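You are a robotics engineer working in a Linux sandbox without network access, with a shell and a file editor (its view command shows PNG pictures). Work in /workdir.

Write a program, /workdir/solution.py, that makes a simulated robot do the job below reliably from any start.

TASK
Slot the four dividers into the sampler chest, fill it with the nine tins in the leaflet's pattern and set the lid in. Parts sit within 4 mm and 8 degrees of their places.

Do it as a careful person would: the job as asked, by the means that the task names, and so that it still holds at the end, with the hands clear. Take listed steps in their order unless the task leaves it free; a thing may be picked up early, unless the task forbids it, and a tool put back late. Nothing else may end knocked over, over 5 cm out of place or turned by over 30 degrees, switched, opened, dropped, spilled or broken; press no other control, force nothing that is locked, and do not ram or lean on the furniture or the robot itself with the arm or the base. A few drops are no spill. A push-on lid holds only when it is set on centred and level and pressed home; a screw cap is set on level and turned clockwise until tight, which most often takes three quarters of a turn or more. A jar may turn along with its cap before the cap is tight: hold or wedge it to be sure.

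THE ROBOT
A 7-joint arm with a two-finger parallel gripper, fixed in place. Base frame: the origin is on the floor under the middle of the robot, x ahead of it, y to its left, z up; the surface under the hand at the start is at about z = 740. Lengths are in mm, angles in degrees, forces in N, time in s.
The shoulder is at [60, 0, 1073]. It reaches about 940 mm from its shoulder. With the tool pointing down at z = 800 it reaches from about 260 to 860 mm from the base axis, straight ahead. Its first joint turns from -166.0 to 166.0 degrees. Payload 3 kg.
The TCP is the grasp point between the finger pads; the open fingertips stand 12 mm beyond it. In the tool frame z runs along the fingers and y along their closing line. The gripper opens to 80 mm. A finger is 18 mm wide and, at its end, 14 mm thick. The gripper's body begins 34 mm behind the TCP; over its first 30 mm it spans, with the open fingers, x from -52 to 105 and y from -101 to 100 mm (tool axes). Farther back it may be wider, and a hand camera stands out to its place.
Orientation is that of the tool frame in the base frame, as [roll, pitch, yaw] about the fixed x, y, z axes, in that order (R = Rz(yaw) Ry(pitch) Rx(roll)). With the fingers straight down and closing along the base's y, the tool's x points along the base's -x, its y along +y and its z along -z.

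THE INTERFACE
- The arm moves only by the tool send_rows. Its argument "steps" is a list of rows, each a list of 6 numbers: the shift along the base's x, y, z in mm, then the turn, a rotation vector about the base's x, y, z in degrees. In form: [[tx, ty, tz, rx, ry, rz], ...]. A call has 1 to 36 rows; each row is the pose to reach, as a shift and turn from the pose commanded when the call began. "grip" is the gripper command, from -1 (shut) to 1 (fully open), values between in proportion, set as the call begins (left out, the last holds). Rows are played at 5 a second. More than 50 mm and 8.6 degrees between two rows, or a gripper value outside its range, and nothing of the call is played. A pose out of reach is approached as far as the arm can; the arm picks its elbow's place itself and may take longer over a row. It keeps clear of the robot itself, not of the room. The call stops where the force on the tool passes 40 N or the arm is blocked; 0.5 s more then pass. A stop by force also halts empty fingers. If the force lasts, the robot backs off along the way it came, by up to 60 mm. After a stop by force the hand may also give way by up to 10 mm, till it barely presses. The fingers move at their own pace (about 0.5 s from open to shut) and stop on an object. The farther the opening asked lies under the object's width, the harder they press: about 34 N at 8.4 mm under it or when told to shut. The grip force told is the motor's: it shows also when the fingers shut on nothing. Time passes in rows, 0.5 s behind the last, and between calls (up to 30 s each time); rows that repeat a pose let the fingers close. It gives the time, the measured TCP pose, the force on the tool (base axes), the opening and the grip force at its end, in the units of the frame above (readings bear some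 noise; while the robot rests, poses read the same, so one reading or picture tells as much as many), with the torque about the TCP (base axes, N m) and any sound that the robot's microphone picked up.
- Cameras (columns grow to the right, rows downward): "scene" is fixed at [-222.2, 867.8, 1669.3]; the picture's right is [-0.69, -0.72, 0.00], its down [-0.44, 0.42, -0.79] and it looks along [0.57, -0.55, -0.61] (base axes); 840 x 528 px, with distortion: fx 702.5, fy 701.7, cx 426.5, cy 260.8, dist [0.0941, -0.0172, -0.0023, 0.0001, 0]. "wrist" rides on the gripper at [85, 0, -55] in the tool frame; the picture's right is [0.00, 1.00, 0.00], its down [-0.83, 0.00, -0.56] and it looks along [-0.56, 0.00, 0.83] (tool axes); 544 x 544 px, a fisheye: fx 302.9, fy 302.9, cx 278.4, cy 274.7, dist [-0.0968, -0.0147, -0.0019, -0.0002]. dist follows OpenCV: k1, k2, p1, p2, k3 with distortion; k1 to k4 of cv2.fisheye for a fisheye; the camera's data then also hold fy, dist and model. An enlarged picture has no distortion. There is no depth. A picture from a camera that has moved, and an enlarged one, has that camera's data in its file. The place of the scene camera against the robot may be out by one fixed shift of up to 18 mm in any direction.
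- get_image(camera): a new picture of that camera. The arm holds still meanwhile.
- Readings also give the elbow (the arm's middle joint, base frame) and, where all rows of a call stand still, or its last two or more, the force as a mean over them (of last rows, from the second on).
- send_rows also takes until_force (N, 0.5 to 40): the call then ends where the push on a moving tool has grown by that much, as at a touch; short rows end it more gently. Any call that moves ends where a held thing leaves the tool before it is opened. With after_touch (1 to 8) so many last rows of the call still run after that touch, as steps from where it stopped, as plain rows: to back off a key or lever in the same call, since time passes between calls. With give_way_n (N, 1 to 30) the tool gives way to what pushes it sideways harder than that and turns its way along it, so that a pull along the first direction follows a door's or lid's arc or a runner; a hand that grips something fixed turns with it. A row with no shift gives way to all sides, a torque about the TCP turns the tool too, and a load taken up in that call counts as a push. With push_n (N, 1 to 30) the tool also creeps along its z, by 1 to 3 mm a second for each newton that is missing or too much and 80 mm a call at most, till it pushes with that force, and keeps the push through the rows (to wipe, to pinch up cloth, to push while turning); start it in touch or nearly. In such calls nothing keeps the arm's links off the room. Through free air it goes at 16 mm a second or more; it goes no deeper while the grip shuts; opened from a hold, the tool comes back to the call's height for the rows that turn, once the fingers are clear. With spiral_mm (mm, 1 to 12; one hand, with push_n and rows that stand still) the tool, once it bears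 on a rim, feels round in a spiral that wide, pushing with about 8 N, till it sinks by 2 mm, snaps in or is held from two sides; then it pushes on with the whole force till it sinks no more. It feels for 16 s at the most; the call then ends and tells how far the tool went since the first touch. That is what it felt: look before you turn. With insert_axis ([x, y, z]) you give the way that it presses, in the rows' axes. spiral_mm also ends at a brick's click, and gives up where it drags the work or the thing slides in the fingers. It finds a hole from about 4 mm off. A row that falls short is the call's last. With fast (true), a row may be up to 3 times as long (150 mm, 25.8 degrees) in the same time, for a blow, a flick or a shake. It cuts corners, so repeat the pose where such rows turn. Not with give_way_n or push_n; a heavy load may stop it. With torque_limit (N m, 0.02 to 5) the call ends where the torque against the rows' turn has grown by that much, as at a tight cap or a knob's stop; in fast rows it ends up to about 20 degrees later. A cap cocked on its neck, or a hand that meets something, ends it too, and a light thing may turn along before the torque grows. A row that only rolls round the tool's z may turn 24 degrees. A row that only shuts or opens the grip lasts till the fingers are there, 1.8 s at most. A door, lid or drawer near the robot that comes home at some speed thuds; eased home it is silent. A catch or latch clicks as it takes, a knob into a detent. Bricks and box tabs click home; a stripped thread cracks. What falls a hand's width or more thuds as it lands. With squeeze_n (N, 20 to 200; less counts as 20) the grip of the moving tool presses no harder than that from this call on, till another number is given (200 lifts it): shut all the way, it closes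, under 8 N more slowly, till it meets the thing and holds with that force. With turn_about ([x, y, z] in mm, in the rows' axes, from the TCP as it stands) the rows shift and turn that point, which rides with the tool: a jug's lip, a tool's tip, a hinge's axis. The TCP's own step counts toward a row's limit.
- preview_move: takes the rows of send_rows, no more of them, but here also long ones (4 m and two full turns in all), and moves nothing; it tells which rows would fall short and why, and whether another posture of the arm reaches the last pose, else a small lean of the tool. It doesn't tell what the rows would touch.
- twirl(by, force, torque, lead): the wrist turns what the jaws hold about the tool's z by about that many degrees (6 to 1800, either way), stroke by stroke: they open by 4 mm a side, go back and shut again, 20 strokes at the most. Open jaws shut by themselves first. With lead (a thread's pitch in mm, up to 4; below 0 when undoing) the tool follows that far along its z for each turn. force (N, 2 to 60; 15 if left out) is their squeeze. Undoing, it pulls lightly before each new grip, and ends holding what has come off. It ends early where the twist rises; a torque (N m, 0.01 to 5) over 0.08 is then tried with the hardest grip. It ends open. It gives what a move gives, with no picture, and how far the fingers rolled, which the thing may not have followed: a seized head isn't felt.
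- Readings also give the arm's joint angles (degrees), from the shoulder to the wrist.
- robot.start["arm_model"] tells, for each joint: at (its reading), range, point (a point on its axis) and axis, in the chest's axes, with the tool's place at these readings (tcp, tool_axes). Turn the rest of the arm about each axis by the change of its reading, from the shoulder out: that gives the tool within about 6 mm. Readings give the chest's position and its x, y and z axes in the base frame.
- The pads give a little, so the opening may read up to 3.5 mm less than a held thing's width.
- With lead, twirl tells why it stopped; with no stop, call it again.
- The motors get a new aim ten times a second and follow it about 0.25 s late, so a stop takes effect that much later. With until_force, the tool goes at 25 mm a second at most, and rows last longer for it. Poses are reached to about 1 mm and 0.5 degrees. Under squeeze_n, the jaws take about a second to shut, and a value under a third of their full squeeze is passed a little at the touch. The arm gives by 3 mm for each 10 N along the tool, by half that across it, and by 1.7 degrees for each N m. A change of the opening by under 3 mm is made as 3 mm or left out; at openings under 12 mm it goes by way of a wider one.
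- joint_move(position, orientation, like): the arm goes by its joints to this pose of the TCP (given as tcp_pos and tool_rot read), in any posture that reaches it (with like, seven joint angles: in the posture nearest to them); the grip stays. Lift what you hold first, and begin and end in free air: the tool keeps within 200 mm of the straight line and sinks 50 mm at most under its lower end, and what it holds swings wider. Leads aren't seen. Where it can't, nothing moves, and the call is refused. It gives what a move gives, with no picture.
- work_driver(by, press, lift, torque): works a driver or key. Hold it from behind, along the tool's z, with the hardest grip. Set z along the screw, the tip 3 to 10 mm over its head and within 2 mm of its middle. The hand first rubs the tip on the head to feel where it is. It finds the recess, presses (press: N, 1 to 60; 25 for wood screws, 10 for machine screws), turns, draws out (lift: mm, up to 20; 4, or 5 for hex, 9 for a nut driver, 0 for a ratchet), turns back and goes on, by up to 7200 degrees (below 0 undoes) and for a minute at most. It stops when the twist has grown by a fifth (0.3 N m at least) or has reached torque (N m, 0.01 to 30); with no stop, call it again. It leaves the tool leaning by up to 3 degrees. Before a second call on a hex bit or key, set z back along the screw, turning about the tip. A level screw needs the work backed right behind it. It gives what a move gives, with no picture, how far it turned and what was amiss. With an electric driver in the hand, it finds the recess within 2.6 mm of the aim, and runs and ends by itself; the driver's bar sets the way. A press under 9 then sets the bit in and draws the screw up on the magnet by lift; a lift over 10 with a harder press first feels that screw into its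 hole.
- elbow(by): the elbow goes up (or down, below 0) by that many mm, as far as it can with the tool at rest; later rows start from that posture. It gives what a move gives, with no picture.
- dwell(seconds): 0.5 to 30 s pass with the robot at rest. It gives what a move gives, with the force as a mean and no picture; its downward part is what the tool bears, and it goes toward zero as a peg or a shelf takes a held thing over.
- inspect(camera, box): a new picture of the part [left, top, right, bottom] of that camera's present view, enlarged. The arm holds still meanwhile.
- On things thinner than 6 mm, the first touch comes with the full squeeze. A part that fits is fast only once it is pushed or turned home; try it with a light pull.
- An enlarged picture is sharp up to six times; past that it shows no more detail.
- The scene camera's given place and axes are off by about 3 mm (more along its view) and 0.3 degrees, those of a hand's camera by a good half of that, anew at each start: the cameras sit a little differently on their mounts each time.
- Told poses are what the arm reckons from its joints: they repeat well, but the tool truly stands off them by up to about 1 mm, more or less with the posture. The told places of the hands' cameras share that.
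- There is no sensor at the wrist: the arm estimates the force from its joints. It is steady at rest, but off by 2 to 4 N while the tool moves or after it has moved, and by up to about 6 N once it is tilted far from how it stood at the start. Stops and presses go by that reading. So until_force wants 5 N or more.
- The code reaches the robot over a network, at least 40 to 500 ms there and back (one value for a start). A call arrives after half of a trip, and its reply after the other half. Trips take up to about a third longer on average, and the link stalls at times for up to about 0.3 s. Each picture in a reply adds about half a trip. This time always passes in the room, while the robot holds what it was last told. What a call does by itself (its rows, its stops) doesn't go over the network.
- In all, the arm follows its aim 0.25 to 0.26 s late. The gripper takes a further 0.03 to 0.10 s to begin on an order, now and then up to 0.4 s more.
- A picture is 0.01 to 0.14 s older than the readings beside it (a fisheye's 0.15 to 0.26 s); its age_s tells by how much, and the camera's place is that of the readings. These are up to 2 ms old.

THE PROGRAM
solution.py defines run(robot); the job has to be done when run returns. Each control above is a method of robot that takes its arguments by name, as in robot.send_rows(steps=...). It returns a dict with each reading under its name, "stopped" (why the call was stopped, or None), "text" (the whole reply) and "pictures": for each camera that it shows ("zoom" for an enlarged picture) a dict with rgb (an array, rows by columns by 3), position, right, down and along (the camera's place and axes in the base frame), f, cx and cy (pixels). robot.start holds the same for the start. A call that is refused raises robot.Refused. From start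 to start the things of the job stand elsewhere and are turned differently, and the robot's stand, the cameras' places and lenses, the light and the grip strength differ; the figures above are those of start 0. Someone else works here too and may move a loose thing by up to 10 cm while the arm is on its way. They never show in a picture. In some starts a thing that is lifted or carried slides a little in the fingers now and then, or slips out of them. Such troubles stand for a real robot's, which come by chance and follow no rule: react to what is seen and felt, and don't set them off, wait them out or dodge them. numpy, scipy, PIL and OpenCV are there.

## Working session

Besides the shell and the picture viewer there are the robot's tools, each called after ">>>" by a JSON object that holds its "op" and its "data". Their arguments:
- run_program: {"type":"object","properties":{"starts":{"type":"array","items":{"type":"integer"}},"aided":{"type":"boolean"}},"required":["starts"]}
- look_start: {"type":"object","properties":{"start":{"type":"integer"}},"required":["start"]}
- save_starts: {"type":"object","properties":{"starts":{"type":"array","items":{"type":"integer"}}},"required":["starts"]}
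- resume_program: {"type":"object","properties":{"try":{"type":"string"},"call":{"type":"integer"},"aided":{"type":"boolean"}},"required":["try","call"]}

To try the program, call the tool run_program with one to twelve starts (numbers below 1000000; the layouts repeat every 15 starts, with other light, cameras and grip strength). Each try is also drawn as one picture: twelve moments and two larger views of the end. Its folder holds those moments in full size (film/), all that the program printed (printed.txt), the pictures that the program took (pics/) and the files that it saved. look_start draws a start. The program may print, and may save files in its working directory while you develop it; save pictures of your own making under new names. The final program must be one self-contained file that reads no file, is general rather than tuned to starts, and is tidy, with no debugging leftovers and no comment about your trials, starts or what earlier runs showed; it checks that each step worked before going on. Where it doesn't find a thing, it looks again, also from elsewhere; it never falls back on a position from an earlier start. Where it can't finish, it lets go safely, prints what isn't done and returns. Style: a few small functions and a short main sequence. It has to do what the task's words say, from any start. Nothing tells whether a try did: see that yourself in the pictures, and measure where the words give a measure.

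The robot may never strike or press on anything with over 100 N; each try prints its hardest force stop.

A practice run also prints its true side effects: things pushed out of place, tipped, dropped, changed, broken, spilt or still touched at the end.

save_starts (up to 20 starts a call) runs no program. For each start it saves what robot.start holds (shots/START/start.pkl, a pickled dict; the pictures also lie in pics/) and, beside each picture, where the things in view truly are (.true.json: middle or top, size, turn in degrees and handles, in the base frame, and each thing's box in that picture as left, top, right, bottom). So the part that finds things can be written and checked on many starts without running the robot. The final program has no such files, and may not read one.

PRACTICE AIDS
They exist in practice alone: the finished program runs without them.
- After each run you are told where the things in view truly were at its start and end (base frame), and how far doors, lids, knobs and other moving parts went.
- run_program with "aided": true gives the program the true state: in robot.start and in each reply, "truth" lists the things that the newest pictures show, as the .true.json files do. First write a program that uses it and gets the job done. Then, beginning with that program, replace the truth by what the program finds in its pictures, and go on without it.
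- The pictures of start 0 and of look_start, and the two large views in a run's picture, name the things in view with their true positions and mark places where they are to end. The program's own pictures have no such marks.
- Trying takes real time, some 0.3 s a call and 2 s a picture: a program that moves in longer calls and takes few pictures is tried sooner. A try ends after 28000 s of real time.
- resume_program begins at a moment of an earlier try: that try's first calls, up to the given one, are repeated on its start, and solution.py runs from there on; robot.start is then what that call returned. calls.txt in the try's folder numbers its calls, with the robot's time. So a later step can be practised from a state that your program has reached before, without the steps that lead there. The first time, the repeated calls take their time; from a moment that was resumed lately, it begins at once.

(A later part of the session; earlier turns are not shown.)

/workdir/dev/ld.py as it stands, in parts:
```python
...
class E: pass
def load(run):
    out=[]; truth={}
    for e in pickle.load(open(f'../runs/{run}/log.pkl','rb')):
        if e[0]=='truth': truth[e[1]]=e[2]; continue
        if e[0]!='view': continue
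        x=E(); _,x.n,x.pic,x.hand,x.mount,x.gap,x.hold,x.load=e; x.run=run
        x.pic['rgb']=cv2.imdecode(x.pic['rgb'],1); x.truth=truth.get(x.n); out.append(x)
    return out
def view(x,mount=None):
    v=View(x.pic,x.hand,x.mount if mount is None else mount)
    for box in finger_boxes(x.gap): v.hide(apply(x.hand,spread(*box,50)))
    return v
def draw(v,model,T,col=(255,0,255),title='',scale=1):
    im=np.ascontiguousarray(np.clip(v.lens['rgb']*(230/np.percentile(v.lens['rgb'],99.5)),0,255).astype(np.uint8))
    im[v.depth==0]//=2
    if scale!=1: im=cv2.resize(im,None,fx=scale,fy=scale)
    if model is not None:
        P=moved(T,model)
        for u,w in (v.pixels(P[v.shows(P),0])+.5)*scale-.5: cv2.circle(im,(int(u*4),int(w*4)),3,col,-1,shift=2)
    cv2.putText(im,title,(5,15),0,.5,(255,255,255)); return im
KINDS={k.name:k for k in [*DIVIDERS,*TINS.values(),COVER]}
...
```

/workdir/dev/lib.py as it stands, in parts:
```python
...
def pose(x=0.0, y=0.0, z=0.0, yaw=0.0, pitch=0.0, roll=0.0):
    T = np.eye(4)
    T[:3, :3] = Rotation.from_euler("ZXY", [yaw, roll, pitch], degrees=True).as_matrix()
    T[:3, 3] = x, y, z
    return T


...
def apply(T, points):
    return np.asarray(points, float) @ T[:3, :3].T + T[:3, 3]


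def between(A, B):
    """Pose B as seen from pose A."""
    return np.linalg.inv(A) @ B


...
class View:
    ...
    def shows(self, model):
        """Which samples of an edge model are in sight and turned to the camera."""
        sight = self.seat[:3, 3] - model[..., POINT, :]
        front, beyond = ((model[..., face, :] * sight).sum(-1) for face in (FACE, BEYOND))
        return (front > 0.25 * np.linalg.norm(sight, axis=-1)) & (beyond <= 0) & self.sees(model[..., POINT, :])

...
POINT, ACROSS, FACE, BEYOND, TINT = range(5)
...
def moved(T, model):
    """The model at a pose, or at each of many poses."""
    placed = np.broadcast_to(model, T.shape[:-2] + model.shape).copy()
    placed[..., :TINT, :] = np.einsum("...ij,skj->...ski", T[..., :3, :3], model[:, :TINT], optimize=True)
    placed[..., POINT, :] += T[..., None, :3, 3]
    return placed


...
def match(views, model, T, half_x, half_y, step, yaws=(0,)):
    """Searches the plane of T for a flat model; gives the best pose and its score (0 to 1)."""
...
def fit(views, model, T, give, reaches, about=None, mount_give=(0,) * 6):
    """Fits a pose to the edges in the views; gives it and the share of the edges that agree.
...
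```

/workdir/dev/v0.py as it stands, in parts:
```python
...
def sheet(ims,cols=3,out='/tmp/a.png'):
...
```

```bash
cd /workdir; cat src/e_steps.py
```

```text
# ---------------------------------------------------------------- planning a move

AIR, REGRIP = TABLE + CHEST[2] + 20, 8
APPROACHES = [(0, 18, pose()), (2, 8, pose())] + [
    (2 + turn / 10, 18 + turn / 2, pose(**{axis: side * turn}))
    for turn in (15, 30) for axis in ("yaw", "roll") for side in (1, -1)]


@dataclass
class Move:
    """Takes a part to a target; the hand comes to it at entry, so far open, and then has the hold."""
    cost: float
    hold: Hold = None
    entry: np.ndarray = None
    opening: float = None
    target: np.ndarray = None


def hand_cost(hand, width, opening, obstacles):
    """How awkward a pose of the hand is for taking or leaving a part; infinite where it can't be."""
    if hand[2, 2] < 0.5 or (effort := max(strain(hand), strain(shifted(hand, z=80)))) > 1:
        return np.inf
    twist, body = polar(hand)[3], clearance(hand, BODY_BOXES, obstacles)
    if body < 4 or not TWISTS[0] - 12 < twist < TWISTS[1] + 12:
        return np.inf
    below = obstacles[gaps(hand, finger_boxes(opening), obstacles) < 55, None] - np.outer((0, 16, 32, 48), (0, 0, 1))
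    fingers = clearance(shifted(hand, z=4), finger_boxes(width, (opening - width) / 2), below.reshape(-1, 3))
    return 2 * effort ** 2 + 2 / fingers + 12 / body + abs(twist) / 400 if fingers > 2 else np.inf


def letting_go(kind, target, hold):
    """Where the hand opens: a tin or a divider that is part way in is let go at the chest's rim."""
    hand = target @ hold
    if kind is COVER:
        return hand
    depth = min(lowest(hand, BODY_BOXES) - 3, np.inf if kind in DIVIDERS else lowest(hand, finger_boxes(0)))
    return shifted(hand, z=np.clip(TABLE + CHEST[2] + 2.5 - depth, 0, 38))


def best_move(kind, start, goals, obstacles, shunned=()):
    """The cheapest move from the start to a goal (a pose, and what it costs to go on from there)."""
    best, ups = Move(np.inf), np.array([T[2] for T, _ in goals])
    for hold in itertools.takewhile(lambda hold: hold.cost < best.cost, kind.holds):
        grasp = hold.spot @ hold.hand
        ends = list(itertools.compress(goals, ups @ grasp[:, 2] > 0.5))
        if not ends or start[2] @ grasp[:, 2] < 0.2:
            continue
        for cost, margin, skew in APPROACHES:
            entry, opening = start @ hold.spot @ skew @ hold.hand, min(hold.width + margin, 80)
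            cost += hold.cost + sum(5 * np.exp(-np.hypot(*apart(entry, T)) / 20) for T in shunned)
            if cost + ends[0][1] < best.cost and (cost := cost + hand_cost(entry, hold.width, opening, obstacles)) < np.inf:
                for T, onward in itertools.takewhile(lambda goal: cost + goal[1] < best.cost, ends):
                    end = T @ grasp if onward else letting_go(kind, T, grasp)
                    leaving = hand_cost(end, hold.width, hold.width + 10, obstacles)
                    if cost + leaving + onward < best.cost:
                        best = Move(cost + leaving + onward, hold, entry, opening, T)
                break
    return best


def resting_poses(bench, part):
    """Yields the ways to put a part down between two grips, those nearest to upright first."""
    kind, obstacles = part.kind, bench.obstacles(but=part)

    def laid(frames, yaws, rolls, room):
        turns = [pose(yaw=yaw, roll=roll) @ pose(*-kind.middle) for yaw in yaws for roll in rolls]
        poses = [above(frame @ turn, kind.shape, TABLE) for frame in frames for turn in turns]
        return [T for T in poses if gaps(T, kind.shape, obstacles).min() > room]

    spots, compass = bench.free_spots(part), range(0, 360, 45)
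    if kind in DIVIDERS:
        slots = [bench.rack @ T @ pose(yaw=yaw) for _, T in RACK_SLOTS for yaw in (0, 180)]
        yield [T for T in slots if gaps(shifted(T, z=30), kind.shape, obstacles).min() > 10]
        on_end = pose(0, CHEST[2] / 2, 2.5, roll=-8) @ pose(y=kind.shape[0, 1, 0] - CHEST[2])
        walls = [bench.chest @ side_face(CHEST, quarter) @ pose(x) for quarter in range(4) for x in (0, -35, 35)]
        yield laid([wall @ on_end for wall in walls], (90, -90), (90, -90), 0.5)
        yield laid(spots, compass, (90, -90), 20)
    else:
        yield laid(spots, compass, [0], 20)
        yield laid([spot @ pose(yaw=yaw, roll=90) for spot in spots for yaw in compass], range(0, 360, 90), [0], 20)


def next_move(bench, part, seat, regrips=3):
    """The first of the cheapest series of moves, by way of resting poses, that ends in the seat."""
    goals, obstacles = [(bench.chest @ seat @ pose(yaw=yaw), 0) for yaw in (0, 180)], bench.obstacles(but=part)
    best = best_move(part.kind, part.pose, goals, obstacles, part.shunned)
    for count, poses in enumerate(itertools.islice(resting_poses(bench, part), regrips), 1):
        if best.cost > (count + 0.5) * REGRIP:
            costs = [best_move(part.kind, T, goals, obstacles).cost + REGRIP for T in poses]
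            goals = sorted(goals + [goal for goal in zip(poses, costs) if goal[1] < np.inf], key=lambda goal: goal[1])
            best = best_move(part.kind, part.pose, goals, obstacles, part.shunned)
    return best


def handiest(bench, kind, seat):
    """The part of a kind to take next: the outermost divider, or the tin that is easiest to get."""
    parts = [part for part in bench.parts if part.kind is kind]
    return parts[0] if kind in DIVIDERS else min(parts, key=lambda part: next_move(bench, part, seat, 0).cost)


# ---------------------------------------------------------------- looking

OVERLOOKS = ((520, -32, 1150, 15), (620, -11, 1150, 0), (520, 11, 1150, 0), (600, 32, 1150, -15),
             (640, 20, 1100, 30), (480, 0, 1120, 0), (640, -24, 1100, -20), (560, -42, 1120, 30))


def survey(arm, camera):
    """Takes stock of the table that the scene camera faces, from further places while something is missing."""
    reach = (TABLE + 30 - camera["position"][2]) / camera["along"][2]
    middle, views = bearing(np.add(camera["position"], np.multiply(camera["along"], reach))), []
    for distance, side, height, twist in OVERLOOKS:
        arm.travel(radial(distance, middle + side, height) @ pose(yaw=twist), np.zeros((0, 3)), grip=1)
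        views.append(arm.look())
        if len(views) >= 4:
            try:
                return Bench(views[-4:], radial(640, middle, TABLE))
            except Mishap as mishap:
                missing = mishap
    raise missing


def hover(arm, bench, hand, **options):
    """Takes the hand to a pose to look from, or as near to it as is easy."""
    obstacles, inward = bench.obstacles(but=arm.load), -radial(0, bearing(hand[:3, 3]), 0)[:2, 0]
    hand = hand @ pose(yaw=np.clip(polar(hand)[3], *TWISTS) - polar(hand)[3])
    while (strain(hand) > 0.7 or arm.room(hand, obstacles) < 15) and polar(hand)[0] > 400:
        hand = shifted(hand, *inward * 10, 4)
    arm.travel(hand, obstacles, **options)


def look_round(arm, bench, point, stations, subject=None):
    """Views of a point from stations: the hand's twist, and its offset in its own axes."""
    views = []
    for twist, offset in stations:
        hover(arm, bench, pose(*point[:2], TABLE, bearing(point) + twist) @ pose(*offset), grip=1)
        views.append(arm.look(subject))
    return views


def calibrate(arm, bench):
    """Fits the camera's seat on the hand to views of the chest from four sides."""
    stations = ((-90, (10, 45, 160)), (0, (45, -35, 200)), (90, (10, -45, 160)), (180, (45, 35, 200)))
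    for _ in range(3):
        views = look_round(arm, bench, bench.chest[:3, 3], stations)
        chest = match(views, CHEST_BAND, bench.chest, 120, 120, 2, range(-30, 31, 2))[0]
        bench.chest, share = fit(views, CHEST_RIM, chest, (5, 5, 0, 3, 0, 0), (8, 5, 3, 1.5, 1),
                                 mount_give=(2, 2, 2, 0.1, 0.1, 0.1))
        if share > 0.65 and near(views[0].mount, np.eye(4), 12, 1):
            arm.mount = views[0].mount
            return
    raise Mishap("the views of the chest do not agree")


def track_chest(arm, bench, yaw):
    """Looks at the chest from over it, and again if it stands elsewhere than it did."""
    for height in (160, 175, 190):
        hover(arm, bench, pose(*apply(bench.chest, (0, 0, height)), yaw) @ pose(30))
        view = arm.look()
        if arm.load and arm.load.kind is not COVER:
            view.hide(apply(arm.held(), spread(*arm.load.kind.shape[0] + [[-3], [3]], 25)))
        chest, share = fit([view], CHEST_RIM, bench.chest, (3, 3, 1, 2, 0, 0), (3, 2, 1))
        if share > 0.5:
            chest[2, 3] = TABLE
            bench.chest = blend(bench.chest, chest, 0.5) if near(chest, bench.chest, 1.5, 1) else chest
            return
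        chest, score = match([view], CHEST_BAND, bench.chest, 120, 120, 1.5, range(-40, 41, 2))
        if score > 0.2:
            bench.chest = chest
    raise Mishap("the chest is not where it stood")


def locate(arm, bench, part, yaw):
    """Measures the pose of an upright part from close over it; a divider from between its ends."""
    kind, top = part.kind, part.kind.top
    station = pose(*part.pose[:2, 3], max(AIR + 20, part.pose[2, 3] + kind.height + 40), yaw)
    hover(arm, bench, station @ pose(22 if kind in DIVIDERS else 0), grip=1)
    view = arm.look(apply(part.pose, spread(*kind.shape[0] + [(-20, -20, 0), (20, 20, 0)], 50)))
    window, yaws = ((25, 25), range(-90, 90, 3)) if kind in TINS.values() else ((25, 15), range(-12, 13))
    T, score = match([view], top, part.pose, *window, 0.5, yaws)
    T, share = fit([view], top, T, (2, 2, 1, 3, 0, 0), (2, 1.5))
    if score < 0.25 or share < 0.4:
        raise Mishap("it is not where it stood")
    part.pose = np.r_[T[:2], part.pose[2:]]


def settled(bench, kind, T):
    """A measured pose, set level and on the table, the rack or the chest's floor where it nearly is."""
    middle, axis = apply(T, kind.middle), T[:3, np.abs(T[2, :3]).argmax()]
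    if abs(axis[2]) > np.cos(np.radians(5)):
        T = pivoted(Rotation.from_rotvec([np.cross(axis * np.sign(axis[2]), (0, 0, 1))]), middle, middle)[0] @ T
    levels = [0]
    for place, size, floors in ((bench.rack, RACK, [RACK_FLOOR, RACK[2]]), (bench.chest, CHEST, [CHEST_FLOOR])):
        if gaps(place, extent((*size[:2], FAR))[None], middle) == 0:
            levels = floors
    level = min(TABLE + np.array(levels), key=lambda level: abs(lowest(T, kind.shape) - level))
    return above(T, kind.shape, level) if abs(lowest(T, kind.shape) - level) < 4 else T


def find_again(arm, bench, part, expected):
    """Looks round the place where a part was lost, then from higher up and further afield."""
    kind, point = part.kind, apply(part.pose, part.kind.middle)
    withdraw(arm, TABLE + 190)
    for height, radius, turn in ((220, 170, 0), (290, 240, -15), (350, 330, 10)):
        stations = [(twist + turn, (-40, 0, height)) for twist in (-75, 10, 95, 175)]
        views = look_round(arm, bench, point, stations)
        bench.refresh(views)
        standing = match(views, kind.top, pose(*point[:2], TABLE), radius, radius, 1.5, range(0, 180, 3))[0]
        search = Search(views, kind, bench)
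        T, share, credit = search.best_of(search.guesses(point, radius) + [standing] + expected)
        if share > 0.08 and credit > 0.02:
            subject = apply(T, spread(*kind.shape[0] + [[-20], [20]], 60))
            views = look_round(arm, bench, apply(T, kind.middle), stations[::-1], subject)
            T, share, credit = Search(views, kind, bench, search.table).result([T])
            if share > 0.38 and credit > 0.02:
                part.pose, part.lost = settled(bench, kind, T), False
                return
    raise Mishap("it is not to be found")


def check_hold(arm):
    """Looks at a tin or the lid in the fingers. The lid's hold is measured; what has slid far is gripped anew, once."""
    part, held = arm.load, arm.held()
    view = arm.look(apply(held, spread(*part.kind.shape[0] + [[-6], [6]], 80)))
    give, reaches = ((3, 0.3, 3, 5, 4, 1), (8, 4, 2, 2)) if part.kind is COVER else ((1, 0.5, 1, 0.5, 1, 0.5), (3, 3))
    T, share = fit([view], part.kind.model, held, give, reaches, about=arm.hand)
    if share < 0.42 and not part.slid:
        part.slid = True
        raise Mishap("it has slid in the fingers")
    if share > 0.42 and part.kind is COVER:
        arm.hold = between(T, arm.hand)


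# ---------------------------------------------------------------- handling

def backed_off(hand):
    """The hand, drawn back from a grip by the most upward way between the pads."""
    way = np.array([0, 0, 1]) - hand[2, 1] * hand[:3, 1]
    return shifted(hand, *25 * way / np.linalg.norm(way))


def withdraw(arm, height=AIR):
    """Goes straight up until the hand and its load are over everything."""
    if arm.over(arm.aim, height)[2, 3] > arm.aim[2, 3] + 1:
        arm.slide(arm.over(arm.aim, height))


def over_part(part):
    """A height at which the hand is clear of a part and of all else."""
    return max(AIR, upper_side(part.pose, part.kind.shape)[:, 2].max() + 10)


def let_go(arm):
    part = arm.load
    arm.unload()
    arm.grip(arm.gap + 11)
    arm.slide(backed_off(arm.aim))
    withdraw(arm, over_part(part))


def pick_up(arm, bench, part, move):
    """Grips a part as the move asks and lifts it."""
    ready = backed_off(move.entry)
    part.shunned.append(move.entry)
    high = above(ready, np.r_[finger_boxes(move.opening), BODY_BOXES], over_part(part))
    arm.travel(high, bench.obstacles(), grip=move.opening / 40 - 1)
    if (abs(move.entry[2, 1]) > 0.05 and arm.feel(ready, 5) > 4) or arm.feel(move.entry, 5) > 4:
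        raise Mishap("the hand met something on its way down")
    arm.grip(0)
    gap, width = arm.gap, move.hold.width
    slack = 2 + apart(move.entry, part.pose @ move.hold.spot @ move.hold.hand)[1] / 5
    if not max(width - 4, width / 2) < gap < width + slack:
        arm.grip(move.opening)
        raise Mishap(f"the fingers shut to {gap} mm")
    part.shunned.pop()
    arm.load, arm.hold = part, move.hold.spot @ move.hold.hand @ between(move.entry, arm.hand)
    withdraw(arm)


def set_down(arm, bench, target):
    """Puts the load down outside the chest."""
    part, hand = arm.load, target @ arm.hold
    arm.travel(arm.over(hand, AIR), bench.obstacles(but=part))
    if arm.feel(shifted(hand, z=-4)) > 12 and part.kind in DIVIDERS and upright(target):
        arm.probe()
    if arm.hand[2, 3] > hand[2, 3] + 12:
        raise Mishap("something is in the way of putting it down")
    let_go(arm)
    part.pose, part.lost = target, not upright(target)


def put_aside(arm, bench):
    """Puts the load down wherever that is easiest in the hold that it has."""
    obstacles = bench.obstacles(but=arm.load)
    for poses in resting_poses(bench, arm.load):
        costs = [hand_cost(T @ arm.hold, arm.gap, arm.gap + 10, obstacles) for T in poses]
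        if min(costs, default=np.inf) < np.inf:
            return set_down(arm, bench, poses[np.argmin(costs)])
    raise Mishap("there is no place to put it down")


def lower_into(arm, bench, seat):
    """Lowers the held part into its seat; where it catches, feels for the way and then looks anew."""
    part = arm.load
    for _ in range(3):
        track_chest(arm, bench, heading(bench.chest @ seat @ arm.hold))
        target = bench.chest @ seat
        arm.travel(arm.over(target @ arm.hold, AIR), bench.obstacles(but=part))
        if part.kind not in DIVIDERS:
            check_hold(arm)
        arm.slide(arm.over(target @ arm.hold, AIR - 10))
        arm.feel(shifted(letting_go(part.kind, target, arm.hold), z=0 if part.kind in TINS.values() else -2), 3)
        for probes_left in (2, 1, 0):
            if arm.held()[2, 3] < max(target[2, 3] + 3, TABLE + 50):
                return
            if probes_left:
                arm.probe()
        withdraw(arm)
    raise Mishap("it catches on its way in")


def press_home(arm, bench, kind, seat):
    """Presses on a part's top with shut fingers, as upright as they reach, and feels its height."""
    top = pose(*apply(bench.chest @ seat, (0, 0, kind.height)), heading(arm.aim))
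    outward = pose(yaw=bearing(top[:3, 3]) - heading(top))
    leaning = (top @ outward @ pose(pitch=-lean) @ outward.T for lean in range(0, 46, 5))
    hand = next((hand for hand in leaning if max(strain(hand), strain(shifted(hand, z=60))) < 0.9), top)
    hand = above(hand @ pose(z=12), finger_boxes(0), top[2, 3])
    arm.travel(arm.over(hand, AIR + 20), bench.obstacles(), grip=-1)
    height = arm.feel(shifted(hand, z=-7), 3) - 7
    withdraw(arm, AIR + 20)
    if not -4.5 < height < 2.5:
        raise Mishap("it does not sit at its height")


def in_seat(bench, T, seat):
    return any(near(T, bench.chest @ seat @ pose(yaw=yaw), 5, 6) for yaw in (0, 180))


def advance(arm, bench, part, seat):
    """Makes the next move with a part; tells whether it is in its seat then."""
    if arm.load:
        put_aside(arm, bench)
    if part.lost:
        find_again(arm, bench, part, [bench.chest @ seat, part.origin, part.pose])
    if not in_seat(bench, part.pose, seat):
        if upright(part.pose):
            move = next_move(bench, part, seat, 0)
            locate(arm, bench, part, heading(move.entry) if move.hold else bearing(part.pose[:3, 3]) + 150)
        move = next_move(bench, part, seat)
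        if not move.hold:
            raise Mishap("no grip takes it from where it lies")
        pick_up(arm, bench, part, move)
        if not in_seat(bench, move.target, seat):
            set_down(arm, bench, move.target)
            return False
        lower_into(arm, bench, between(bench.chest, move.target))
        let_go(arm)
        part.pose = bench.chest @ seat
    press_home(arm, bench, part.kind, seat)
    return True


def install(arm, bench, kind, seat):
    """Brings a part of this kind into a seat, by as many moves as its pose and any mishaps ask for."""
    part = handiest(bench, kind, seat)
    for _ in range(14):
        try:
            if advance(arm, bench, part, seat):
                bench.parts.remove(part)
                bench.placed.append((kind, seat))
                return
        except Mishap as mishap:
            print(f"{kind.name}: {mishap}")
            part.lost = True
            withdraw(arm)
    raise Mishap(f"the {kind.name} could not be put in")


def stand_clear(arm):
    """Lowers what is still held until it rests, lets it go and takes the hand up."""
    with contextlib.suppress(Mishap):
        if arm.load:
            arm.feel(arm.over(arm.aim, TABLE))
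            let_go(arm)
    withdraw(arm, AIR + 60)


def assembly_steps(pattern):
    """The parts in the leaflet's order, each with its seat in the chest's frame."""
    x, y = CELL_PITCH
    steps = [(LONG_DIVIDER, pose(0, side * y / 2, CHEST_FLOOR)) for side in (1, -1)]
    steps += [(SHORT_DIVIDER, pose(side * x / 2, 0, CHEST_FLOOR, 90)) for side in (-1, 1)]
    steps += [(TINS[colour], pose(column * x, row * y, CHEST_FLOOR))
              for colour, (column, row) in zip(pattern, CELLS)]
    return steps + [(COVER, pose(z=CHEST_LEDGE))]


def run(robot):
    arm, steps = Arm(robot), None
    try:
        bench = survey(arm, robot.start["pictures"]["scene"])
        steps = assembly_steps(bench.pattern)
        calibrate(arm, bench)
        while steps:
            install(arm, bench, *steps[0])
            del steps[0]
        print("The chest is assembled.")
    except (Mishap, robot.Refused) as mishap:
        print(f"Stopped: {mishap}. Not put in:", ", ".join(kind.name for kind, _ in steps or []) or "all parts")
    stand_clear(arm)
```

```bash
cd /workdir; cat dev/ld.py; cat dev/w5.py; cat dev/ed.py; ls runs; ls runs/*016* | head -30; cat build.sh; ls dev
```

```text
from lib import *
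import pickle,glob,time,sys
from v0 import sheet
np.set_printoptions(suppress=True,linewidth=200,precision=2)
class E: pass
def load(run):
    out=[]; truth={}
    for e in pickle.load(open(f'../runs/{run}/log.pkl','rb')):
        if e[0]=='truth': truth[e[1]]=e[2]; continue
        if e[0]!='view': continue
        x=E(); _,x.n,x.pic,x.hand,x.mount,x.gap,x.hold,x.load=e; x.run=run
        x.pic['rgb']=cv2.imdecode(x.pic['rgb'],1); x.truth=truth.get(x.n); out.append(x)
    return out
def view(x,mount=None):
    v=View(x.pic,x.hand,x.mount if mount is None else mount)
    for box in finger_boxes(x.gap): v.hide(apply(x.hand,spread(*box,50)))
    return v
def draw(v,model,T,col=(255,0,255),title='',scale=1):
    im=np.ascontiguousarray(np.clip(v.lens['rgb']*(230/np.percentile(v.lens['rgb'],99.5)),0,255).astype(np.uint8))
    im[v.depth==0]//=2
    if scale!=1: im=cv2.resize(im,None,fx=scale,fy=scale)
    if model is not None:
        P=moved(T,model)
        for u,w in (v.pixels(P[v.shows(P),0])+.5)*scale-.5: cv2.circle(im,(int(u*4),int(w*4)),3,col,-1,shift=2)
    cv2.putText(im,title,(5,15),0,.5,(255,255,255)); return im
KINDS={k.name:k for k in [*DIVIDERS,*TINS.values(),COVER]}

def numbers(T):
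    y, r, p = Rotation.from_matrix(T[:3, :3]).as_euler("ZXY", degrees=True)
    return np.r_[T[:3, 3], y, p, r]
from cases import *
import os
for d in sorted(glob.glob('../runs/'+sys.argv[1])):
    run=os.path.basename(d); out=[]
    for x in load(run):
        if not x.load or not x.truth or x.pic.get('model')!='fisheye': continue
        k=KINDS[x.load]; T=x.hand@np.linalg.inv(x.hold); c=apply(T,k.middle)
        ts=[t for t in x.truth if t['name']==tname(x.load)]
        if not ts: continue
        t=min(ts,key=lambda t:np.linalg.norm(c-t['centre'])); e=(t['centre']-c)@x.hand[:3,:3]
        if np.linalg.norm(e)<30: out.append((x.n,x.load,e,t.get('tilt',0)-np.degrees(np.arccos(T[2,2].clip(-1,1)))))
    E_=np.array([o[2] for o in out]); m=np.median(E_,0)
    print(run[4:],len(out),'median',m.round(1),*[f'\n     #{n} {l} {(e-m).round(1)} tilt {t:.0f}' for n,l,e,t in out if np.linalg.norm(e-m)>2.2 or abs(t)>1.6])
A,B,C,D,E=['/workdir/src/'+f for f in ('a_geometry.py','b_vision.py','c_arm.py','d_bench.py','e_steps.py')]
def sub(f,a,b,new):
    s=open(f).read(); i=s.index(a); j=s.index(b,i) if b else len(s); open(f,'w').write(s[:i]+new+s[j:])
def rep(f,a,b):
    s=open(f).read(); assert a in s,a; open(f,'w').write(s.replace(a,b))
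002_start0
003_start0
004_start16
004_start17
004_start18
004_start21
004_start23
004_start24
004_start26
004_start28
005_start0
006_start30
006_start37
007_start31
007_start32
007_start33
007_start34
007_start35
007_start36
008_start30
008_start31
008_start33
008_start34
008_start36
008_start40
009_start45
009_start46
009_start47
009_start48
009_start49
009_start50
009_start51
009_start52
009_start53
009_start54
009_start56
009_start57
010_start31
010_start33
010_start36
010_start40
011_start60
011_start62
011_start64
011_start65
011_start67
011_start69
012_start70
012_start71
012_start72
012_start73
012_start74
012_start76
013_start70
013_start71
013_start73
013_start74
013_start76
014_start75
014_start76
015_start76
015_start77
015_start78
015_start79
015_start80
015_start81
016_start100
016_start101
016_start90
016_start91
016_start92
016_start93
016_start94
016_start95
016_start96
016_start97
016_start98
016_start99
017_start102
017_start103
017_start104
017_start106
017_start107
017_start113
runs/016_start100:
calls.txt
film
film.png
log.pkl
pics
printed.txt
solution.py
trace.txt

runs/016_start101:
calls.txt
film
film.png
log.pkl
pics
printed.txt
solution.py
trace.txt

runs/016_start90:
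calls.txt
film
film.png
log.pkl
pics
printed.txt
solution.py
trace.txt

#!/bin/sh
cd /workdir
python3 - "$@" <<'PY'
import glob,sys,re
s='\n\n\n'.join(open(f).read().strip('\n') for f in sorted(glob.glob('src/?_*.py')))+'\n'
open('dev/lib.py','w').write(s)
open('solution.py','w').write(s+(open('dev/trace.py').read() if 'dev' in sys.argv else ''))
print(len(s.splitlines()),'lines')
PY
base.py
base2.py
cases.py
chest.py
drop.py
drops.py
ed.py
ev.py
inject.py
keep_008.py
keep_010.py
ld.py
lib.py
s1.py
s2.py
s3.py
s4.py
slides.py
srch.py
t1.py
t10.py
t11.py
t12.py
t13.py
t14.py
t15.py
t16.py
t17.py
t18.py
t2.py
t20.py
t21.py
t22.py
t3.py
t4.py
t5.py
t6.py
t7.py
t8.py
t9.py
tr.sh
trace.py
u1.py
u2.py
u3.py
u5.py
u6.py
u7.py
v0.py
w1.py
w10.py
w11.py
w2.py
w3.py
w4.py
w5.py
w6.py
w7.py
w8.py
w9.py
x.pkl
```

```bash
cd /workdir; cat dev/cases.py dev/trace.py; cat dev/ev.py; head -60 runs/017_start113/trace.txt
```

```text
from ld import *
import os
def tname(n): return 'sampler tin' if 'tin' in n else 'chest lid' if n=='lid' else n
SEATS=[pose(0,23.25,5),pose(0,-23.25,5),pose(-28.25,0,5,90),pose(28.25,0,5,90)]
def cases(pattern,limit=99):
    for d in sorted(glob.glob(f'../runs/{pattern}')):
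        run=os.path.basename(d); log=pickle.load(open(d+'/log.pkl','rb')); L=None; count=0
        for e in log:
            c=E(); b=Bench.__new__(Bench)
            if e[0]=='drop':
                _,c.n,c.name,c.last,parts,b.chest,b.rack,placed,b.fixtures=e; placed=list(zip(placed,SEATS)); c.expected=[]; b.bare=None
            elif e[0]=='lost':
                _,c.n,c.name,c.last,_,ex,blob=e; b.chest,b.rack,placed,parts,b.fixtures,b.bare=pickle.loads(blob); c.expected=ex[0] if ex else []
            else: continue
            count+=1
            if count>limit: break
            L=L or load(run); b.edges=find_table([view(x) for x in L[:4]],radial(640,bearing(L[1].hand[:3,3])+11,TABLE))
            b.placed=[(KINDS[n],s) for n,s in placed]; b.parts=[Part(KINDS[n],T) for n,T in parts]
            c.kind=KINDS[c.name]; c.part=Part(c.kind,c.last,True); b.parts.append(c.part); c.bench=b; c.run=run
            xs=[x for x in L if x.n>c.n][:4]
            if len(xs)<4: continue
            c.xs=xs; c.views=[view(x) for x in xs]; c.truth=[t for x in xs for t in x.truth or []]
            known=[apply(T,sh[0].mean(0)) for T,sh,col in b.solids(c.part)]
            ts=[t for t in c.truth if t['name']==tname(c.name)]
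            c.true=max(ts,key=lambda t:min(min(np.linalg.norm(k-t['centre']) for k in known),30)-np.linalg.norm(c.last[:2,3]-t['centre'][:2])/1000) if ts else None
            yield c


# ======== development trace (not part of the final program)
import pickle as _pk, time as _tm, functools as _ft
np.set_printoptions(suppress=True, linewidth=200, precision=2)
_LOG, _N = [], [0]
_KNOWN = ['stopped', 'text', 'time', 'tcp_pos', 'tool_rot', 'wrist_force', 'torque', 'finger_gap', 'gripper_force', 'joint angles', 'elbow', "joints allow a turn about the tool's z of", 'chest position', 'chest axes', 'pictures', 'truth', 'mean force']
_OUT = open('trace.txt', 'w')
def _p(*a): print(*a, file=_OUT, flush=True)
class _Robot:
    def __init__(s, r): s.r = r; s.start = r.start; s.Refused = r.Refused
    def __getattr__(s, name):
        def call(**kw):
            _N[0] += 1
            r = getattr(s.r, name)(**kw)
            if 'tcp_pos' in r:
                o = {k: v for k, v in kw.items() if k != 'steps'}
                _p(f"  #{_N[0]} t{r['time']} {len(kw.get('steps', []))}rows {o} ->", r['tcp_pos'], r['tool_rot'], 'F', r['wrist_force'], 'gap', r['finger_gap'], 'J', np.int32(r['joint angles'])[4:], (r['stopped'] or '').replace('the force on the tool changed by as much as was asked; the commanded pose now lies on the row\'s line, as far along as the tool got', 'TOUCH'), [(k, v) for k, v in r.items() if k not in _KNOWN and not k.startswith('stopped')] or '')
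            else:
                _p(f"  #{_N[0]} {name}", kw.get('box', ''))
            if 'spiral_mm' in kw: _p('PROBE', r['text'][:400].replace('\n', ' | '))
            if r.get('truth'): _LOG.append(('truth', _N[0], r['truth']))
            return r
        return call
def numbers(T):
    y, r, p = Rotation.from_matrix(T[:3, :3]).as_euler("ZXY", degrees=True)
    return np.r_[T[:3, 3], y, p, r]
import warnings as _w; _w.filterwarnings('ignore', message='Gimbal')
def _show(x):
    if isinstance(x, np.ndarray) and x.shape == (4, 4): return str(numbers(x).round(2))
    if isinstance(x, (tuple, list)) and len(x) < 4: return ' '.join(map(_show, x))
    if isinstance(x, Kind): return x.name
    if isinstance(x, Part): return x.kind.name + _show(x.pose)
    if isinstance(x, Move) and x.hold is None: return 'NOMOVE'
    if isinstance(x, Move): return f'MOVE cost {x.cost:.1f} w{x.hold.width:.0f} open {x.opening:.0f} hold {_show(x.hold.spot @ x.hold.hand)} entry {_show(x.entry)} to {_show(x.target)}'
    if isinstance(x, (float, np.floating)): return f'{x:.2f}'
    if isinstance(x, (bool, np.bool_, int, str)) or x is None: return str(x)
    return '.'
def _wrap(name, before=False):
    f = globals()[name]
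    def g(*a, **k):
        if before: _p(name, *[_show(x) for x in a if _show(x) != '.'])
        try: r = f(*a, **k)
        except Mishap as m:
            _p(' ', name, 'MISHAP', m); raise
        if not before or r is not None: _p('   ', name, '=', _show(r))
        if name == 'check_hold': _p('    hold', _show(a[0].hold))
        if name == 'calibrate': _p('    mount', _show(a[0].mount))
        if name == 'survey': _p('    pattern', r.pattern, *['\n      ' + _show(p) for p in r.parts])
        if name in ('locate', 'find_again'): _p('    ->', _show(a[2]))
        if name == 'find_again': _LOG.append(('found', _N[0], a[2].kind.name, a[2].pose))
        return r
    globals()[name] = g
_find = find_again
def find_again(arm, bench, part, *a):
    _LOG.append(('lost', _N[0], part.kind.name, part.pose, bench.solids(but=part), a, _pk.dumps((bench.chest, bench.rack, [(k.name, s) for k, s in bench.placed], [(p.kind.name, p.pose) for p in bench.parts if p is not part], bench.fixtures, bench.bare))))
    return _find(arm, bench, part, *a)
for _n in ('fit',): _wrap(_n)
for _n in ('survey', 'calibrate', 'install', 'locate', 'find_again', 'pick_up', 'lower_into', 'press_home', 'check_hold', 'track_chest', 'set_down', 'put_aside'): _wrap(_n, True)
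_best = Search.best_of
def _best2(s, g):
    r = _best(s, g); _p('    best_of', len(g), '=', _show(r)); return r
Search.best_of = _best2
_unt = Arm.untangle
def _unt2(s):
    _p('UNTANGLE'); return _unt(s)
Arm.untangle = _unt2
_match = match
def match(*a, **k):
    r = _match(*a, **k)
    _p('    match =', _show(r))
    return r
_look = Arm.look
def _look2(s, *a, **k):
    v = _look(s, *a, **k)
    _LOG.append(('view', _N[0], {k: x for k, x in v.lens.items()}, s.hand, s.mount, s.gap, s.hold if s.load else None, s.load.kind.name if s.load else None))
    return v
Arm.look = _look2
_run = run
def run(robot):
    try: _run(_Robot(robot))
    finally:
        for e in _LOG:
            if e[0] == 'view': e[2]['rgb'] = cv2.imencode('.png', e[2]['rgb'])[1]
        _pk.dump(_LOG, open('log.pkl', 'wb'))
"""ev.py run... : events of a run with the truth at each search; sheet of the searches"""
from ld import *
import re
ims=[]
def tname(n): return 'sampler tin' if 'tin' in n else 'chest lid' if n=='lid' else n
args=[a for a in sys.argv[1:] if not a.startswith('-')]; lim=int(([a[2:] for a in sys.argv if a.startswith('-n')] or [99])[0])
for run in args:
    log=pickle.load(open(f'../runs/{run}/log.pkl','rb')); L=load(run); found=[e for e in log if e[0]=='found']; k=0; print('=====',run)
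    lines=open(f'../runs/{run}/trace.txt').read().split('\n'); last=''; share=0; n=0; last_call=''
    for l in lines:
        if l.startswith('  #'): n=int(l.split()[0][1:]); last_call=l if 'rows' in l else last_call
        if l.startswith('    best_of'): share=float(l.split()[-2]); like=float(l.split()[-1])
        if l.startswith('find_again'): share=0; last='f'
        elif l.startswith('    ->') and last=='f':
            _,m,name,T=found[k]; k+=1; last=''
            if k>lim: break
            kind=KINDS[name]; c=apply(T,[0,0,kind.height/2]); vs=[x for x in L if x.n<=m][-4:]
            ts=[t for x in vs for t in x.truth or [] if t['name']==tname(name)]
            t=min(ts,key=lambda t:np.linalg.norm(c-t['centre'])) if ts else None
            print(f'#{m} FOUND {name} s{share:.2f} l{like:.2f} c',c.round(),'tilt',round(np.degrees(np.arccos(T[2,2].clip(-1,1)))),*(('| err',(c-t['centre']).round(1),'tilt',t['tilt']) if t else ()))
            ims.append(draw(view(vs[1]),kind.model,T,scale=1)); ims[-1]=cv2.resize(ims[-1],(360,360),interpolation=cv2.INTER_AREA); cv2.putText(ims[-1],f'{run[-3:]} #{m}',(5,15),0,.5,(255,255,255))
        elif l.startswith('pick_up') and ('-a' in sys.argv or 'hold [ 0. 0. 44.' not in re.sub(' +',' ',l)):
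            print(f'#{n} pick',re.sub(r'\.\d*','',re.sub(' +',' ',l[l.index('MOVE')+5:])))
        elif 'MISHAP' in l and not l.startswith('  install'): print(f'#{n}',l.strip(),'|',re.sub(' +',' ',last_call[last_call.find('->'):])[:150] if 'left' not in l else '')
        elif l.startswith(('INJECT','install','drag','nudge','UNTANGLE')): print(f'#{n}',re.sub(r'\.\d*','',re.sub(' +',' ',l)))
if ims: sheet(ims[:20],5)
survey
  #1 t2.8 11rows {'grip': 1} -> [556.3, 155.1, 1150.3] [179.8, 0.0, -147.6] F [-1.0, 0.8, -0.4] gap 80.0 J [ -2  72 -13]  
  #2 get_image 
  #3 t5.2 8rows {'grip': 1} -> [545.9, 384.8, 1149.4] [-180.0, -0.1, -141.8] F [-1.9, -1.0, 0.4] gap 80.0 J [ 1 76  0]  
  #4 get_image 
  #5 t7.8 9rows {'grip': 1} -> [316.6, 451.8, 1149.6] [-179.9, 0.0, -119.7] F [1.0, 0.0, -0.3] gap 80.0 J [ 0 72  0]  
  #6 get_image 
  #7 t10.2 8rows {'grip': 1} -> [149.7, 592.9, 1150.3] [-179.8, -0.1, -113.5] F [0.3, -1.3, -0.7] gap 80.0 J [-1 75 16]  
  #8 get_image 
    match = [474.96 567.61 740.   175.35   0.     0.  ] 0.48
    fit = [475.98 567.74 740.   176.52   0.     0.  ] 0.52
    fit = [622.16 677.47 740.   -47.29   0.     0.  ] 0.86
    match = [140.82 671.95 740.   -34.65   0.     0.  ] 0.62
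    fit = [140.41 671.81 740.   -35.37   0.     0.  ] 0.46
    match = [308.83 831.29 740.    70.35   0.     0.  ] 0.58
    fit = [308.35 831.62 740.    71.58   0.     0.  ] 0.36
    match = [827.96 306.6  740.   168.     0.     0.  ] 0.35
    match = [605.99 281.61 740.   132.     0.     0.  ] 0.44
    match = [719.48 414.79 740.    90.     0.     0.  ] 0.34
    match = [622.99 410.77 740.   138.     0.     0.  ] 0.34
    match = [600.52 161.08 740.    12.     0.     0.  ] 0.29
    match = [530.28 334.59 740.   114.     0.     0.  ] 0.25
    match = [674.72 338.37 740.    18.     0.     0.  ] 0.35
    match = [431.46 323.61 740.   162.     0.     0.  ] 0.38
    match = [281.34 498.64 740.    -0.     0.     0.  ] 0.34
    survey = .
    pattern ['yellow', 'red', 'green', 'red', 'yellow', 'red', 'green', 'red', 'yellow'] 
      long divider[175.14 720.74 748.   -35.37   0.     0.  ] 
      long divider[151.98 688.12 748.   -35.37   0.     0.  ] 
      short divider[128.83 655.5  748.   -35.37   0.     0.  ] 
      short divider[105.68 622.89 748.   -35.37   0.     0.  ] 
      lid[308.35 831.62 740.    71.58   0.     0.  ] 
      red tin[605.99 281.61 740.   132.     0.     0.  ] 
      red tin[827.96 306.6  740.   168.     0.     0.  ] 
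      red tin[622.99 410.77 740.   138.     0.     0.  ] 
      red tin[719.48 414.79 740.    90.     0.     0.  ] 
      green tin[600.52 161.08 740.    12.     0.     0.  ] 
      green tin[530.28 334.59 740.   114.     0.     0.  ] 
      yellow tin[431.46 323.61 740.   162.     0.     0.  ] 
      yellow tin[674.72 338.37 740.    18.     0.     0.  ] 
      yellow tin[281.34 498.64 740.    -0.     0.     0.  ]
calibrate
  #9 t19.1 15rows {'grip': 1} -> [510.8, 597.9, 899.7] [-179.8, 0.0, 143.7] F [-0.1, 0.3, -1.1] gap 80.0 J [ 7 60 85]  
  #10 get_image 
  #11 t22.8 14rows {'grip': 1} -> [531.1, 583.2, 940.0] [179.9, 0.0, -126.1] F [-2.1, -1.6, 0.6] gap 80.0 J [-5 64  0]  
  #12 get_image 
  #13 t26.2 13rows {'grip': 1} -> [494.7, 610.2, 899.7] [-179.9, -0.2, -36.2] F [-1.0, 0.2, -0.9] gap 80.0 J [-19  61 -80]  
  #14 get_image 
  #15 t29.6 13rows {'grip': 1} -> [478.0, 510.3, 940.2] [-179.8, -0.1, 53.9] F [-0.2, -0.3, -0.7] gap 80.0 J [ -25   55 -167]  
  #16 get_image 
    match = [477.   568.65 740.    -3.48   0.     0.  ] 0.56
    fit = [476.32 569.65 740.    -3.39   0.     0.  ] 0.81
    mount [-0.26 -1.17  2.07  0.06 -0.04 -0.04]
install long divider [ 0.   23.25  5.   -0.    0.    0.  ]
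locate long divider[175.14 720.74 748.   -35.37   0.     0.  ] 144.63
  #17 t33.2 13rows {'grip': 1} -> [156.5, 733.6, 852.2] [-179.8, 0.0, -35.5] F [-0.7, -0.4, 0.1] gap 80.0 J [-21  56 -51]  
  #18 get_image 
    match = [175.83 720.86 748.   -35.37   0.     0.  ] 0.77
    fit = [175.68 721.12 747.9  -35.3    0.     0.  ] 0.77
    -> long divider[175.68 721.12 748.   -35.3    0.     0.  ]
```

```bash
cd /workdir/dev; cat > loc.py <<'EOF'
from cases import *
import re,os
def locs(pattern):
    for d in sorted(glob.glob(f'../runs/{pattern}')):
        run=os.path.basename(d)
        if not os.path.exists(d+'/log.pkl'): continue
        L={x.n:x for x in load(run)}; lines=open(d+'/trace.txt').read().split('\n')
        for i,l in enumerate(lines):
            m=re.match(r'locate (\w+ divider)\[(.*?)\]',l)
            if not m: continue
            prior=pose(*map(float,m[2].split())); 
            for l2 in lines[i+1:i+8]:
                m2=re.match(r'  #(\d+) (get_image|inspect)',l2)
                if m2: break
            if not m2: continue
            x=L[int(m2[1])]; c=E(); c.x=x; c.run=run; c.kind=KINDS[m[1]]; c.prior=prior
            ts=[t for t in x.truth or [] if t['name']==m[1]]
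            if not ts: continue
            c.true=min(ts,key=lambda t:np.linalg.norm(apply(prior,c.kind.middle)-t['centre']))
            yield c
if __name__=='__main__':
    C=list(locs('01[1-7]*')); pickle.dump([(c.x.__dict__,c.run,c.kind.name,c.prior,c.true) for c in C],open('/tmp/locs.pkl','wb')); print(len(C))
EOF
python3 loc.py; cat > loc2.py <<'EOF'
from ld import *
def get():
    for xd,run,name,prior,true in pickle.load(open('/tmp/locs.pkl','rb')):
        x=E(); x.__dict__=xd; yield x,run,KINDS[name],prior,true
if __name__=='__main__':
  ims=[]; errs=[]
  for x,run,kind,prior,true in get():
    v=view(x); top=kind.top
    T0,score=match([v],top,prior,25,15,0.5,range(-12,13)); T,share=fit([v],top,T0,(2,2,1,3,0,0),(2,1.5))
    e=(apply(T,kind.middle)-true['centre'])@T[:3,:3]; ep=(apply(prior,kind.middle)-true['centre'])@T[:3,:3]; errs.append(e)
    if abs(e[0])>1.8 or abs(e[1])>1.8:
        P=moved(T,top); ends=np.abs(top[:,ACROSS,0])>0.5
        print(run,x.n,kind.name,'err',e.round(1),'prior',ep.round(1),f'{score:.2f} {share:.2f}',v.shows(P)[ends].sum(),ends.sum(),len(top),x.pic.get('model'),between(x.hand,prior)[:3,3].round())
        ims.append(draw(v,top,T,title=f'{run} {x.n}'))
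  print(np.std(errs,0),len(errs)); sheet(ims[:12],4)
EOF
python3 loc2.py
```

```text
162
011_start64 174 long divider err [119.6 -93.4  14.7] prior [107.7 -78.7  14.7] 0.32 0.39 14 14 126 fisheye [  0.   0. -92.]
011_start64 203 long divider err [ 1.4 23.4 25. ] prior [-2.1 21.6 25. ] 0.29 0.38 14 14 126 fisheye [  -1.   -1. -112.]
011_start67 142 long divider err [ 10.1 -26.4  25.2] prior [ 31.7 -31.3  25. ] 0.34 0.39 14 14 126 fisheye [   1.   -1. -112.]
012_start73 18 long divider err [2.4 0.2 0.1] prior [6.7 1.6 0. ] 0.80 0.96 14 14 126 fisheye [   0.   -0. -104.]
013_start70 18 long divider err [ 1.9 -0.1  0.5] prior [2.2 3.5 0. ] 0.72 0.75 14 14 126 fisheye [  -0.    0. -104.]
013_start70 78 short divider err [ 1.4 -2.3  0.5] prior [1.6 3.5 0. ] 0.72 0.86 14 14 106 None [  -0.    0. -104.]
013_start70 121 short divider err [-6.  -0.9  3.6] prior [-1.1  0.1  3.5] 0.77 0.94 14 14 106 None [  -0.    0. -101.]
013_start70 158 short divider err [-17.2 -24.7  25.1] prior [ -5.3 -26.5  25. ] 0.29 0.44 14 14 106 None [   0.   -0. -112.]
013_start70 219 short divider err [  3.4 -25.5  25. ] prior [ -3.1 -25.4  25. ] 0.26 0.34 14 14 106 None [  -0.   -1. -112.]
013_start71 172 long divider err [-0.2 25.5 25. ] prior [ 0.8 27.7 25. ] 0.32 0.37 14 14 126 fisheye [   0.    0. -111.]
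013_start71 227 long divider err [-0.2 25.9 25. ] prior [-0.7 26.8 25. ] 0.33 0.36 14 14 126 fisheye [   1.   -1. -112.]
013_start71 283 long divider err [ 562.3 -232.4   -5. ] prior [ 582.4 -218.9   -5. ] 0.16 0.17 14 14 126 fisheye [   0.    0. -112.]
013_start73 18 long divider err [ 2.2  0.1 -0. ] prior [6.8 1.8 0. ] 0.82 0.98 14 14 126 fisheye [  -0.    0. -104.]
013_start73 316 short divider err [ -2.2 -25.8  25. ] prior [  4.9 -27.5  25. ] 0.27 0.35 14 14 106 None [  -0.   -0. -112.]
013_start73 397 short divider err [ -3.4 -24.3  25. ] prior [ -1.5 -27.2  25. ] 0.33 0.34 14 14 106 None [   0.   -1. -112.]
013_start73 453 short divider err [-4.1 24.8 25. ] prior [-3.8 26.8 25. ] 0.29 0.35 14 14 106 None [   0.   -0. -112.]
013_start74 104 short divider err [0.3 2.1 0.2] prior [0.5 0.4 0. ] 0.76 0.76 14 14 106 None [   1.    0. -104.]
013_start74 210 short divider err [ -3.9 -24.7  25. ] prior [ -0.3 -27.8  25. ] 0.31 0.40 14 14 106 None [   0.    1. -112.]
013_start74 291 short divider err [-4.3 24.7 25.1] prior [-1.3 26.2 25. ] 0.31 0.42 14 14 106 None [   0.   -0. -112.]
013_start76 214 short divider err [  3.9 -24.6  25. ] prior [  1.3 -26.   25. ] 0.29 0.32 14 14 106 None [   0.    0. -113.]
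015_start76 363 short divider err [-0.2 -1.9  0.4] prior [-0.1 13.4  0. ] 0.58 0.71 14 14 106 None [   0.   -0. -104.]
015_start79 87 long divider err [-20.3  30.1  -0. ] prior [ 3.8 28.   0. ] 0.16 0.27 14 14 126 fisheye [  -0.    0. -104.]
015_start79 212 short divider err [-91.9  -3.5  -1. ] prior [-115.3   10.4   -1. ] 0.27 0.32 7 14 106 None [  -1.    0. -104.]
016_start101 69 short divider err [4.2 0.6 0.1] prior [-1.5  3.1  0. ] 0.71 0.58 14 14 106 None [  -1.   -1. -104.]
017_start104 44 long divider err [ 0.1 -2.7 -0.2] prior [ 0.1 -0.5  0. ] 0.77 0.83 14 14 126 fisheye [ -22.    1. -104.]
017_start104 61 long divider err [ 0.4 -2.   0.5] prior [ 0.2 -3.2  0. ] 0.74 0.60 14 14 126 fisheye [ -22.   -2. -104.]
017_start113 58 long divider err [-14.8  -0.9   0. ] prior [-0.1 -0.6  0. ] 0.57 0.49 14 14 126 fisheye [ -22.    0. -104.]
017_start113 446 long divider err [19.6 44.3 -4.9] prior [-2.5 58.4 -5. ] 0.49 0.40 14 14 126 fisheye [ -40.  -10. -119.]
[45.7  21.17  6.6 ] 162
```

```bash
cd /workdir/dev; cat > loc3.py <<'EOF'
from loc2 import *
ims=[]
for x,run,kind,prior,true in get():
    if (run[-3:],x.n) in (('113',58),('101',69),('104',44),('104',61),('t70',121),('t73',18)):
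        v=view(x); T=prior.copy(); T[:2,3]=true['centre'][:2]
        ims.append(draw(v,kind.top[np.abs(kind.top[:,ACROSS,0])>.5],T,title=f'{run} {x.n}'))
sheet(ims,3)
EOF
python3 loc3.py
```

```text
(no output)
```

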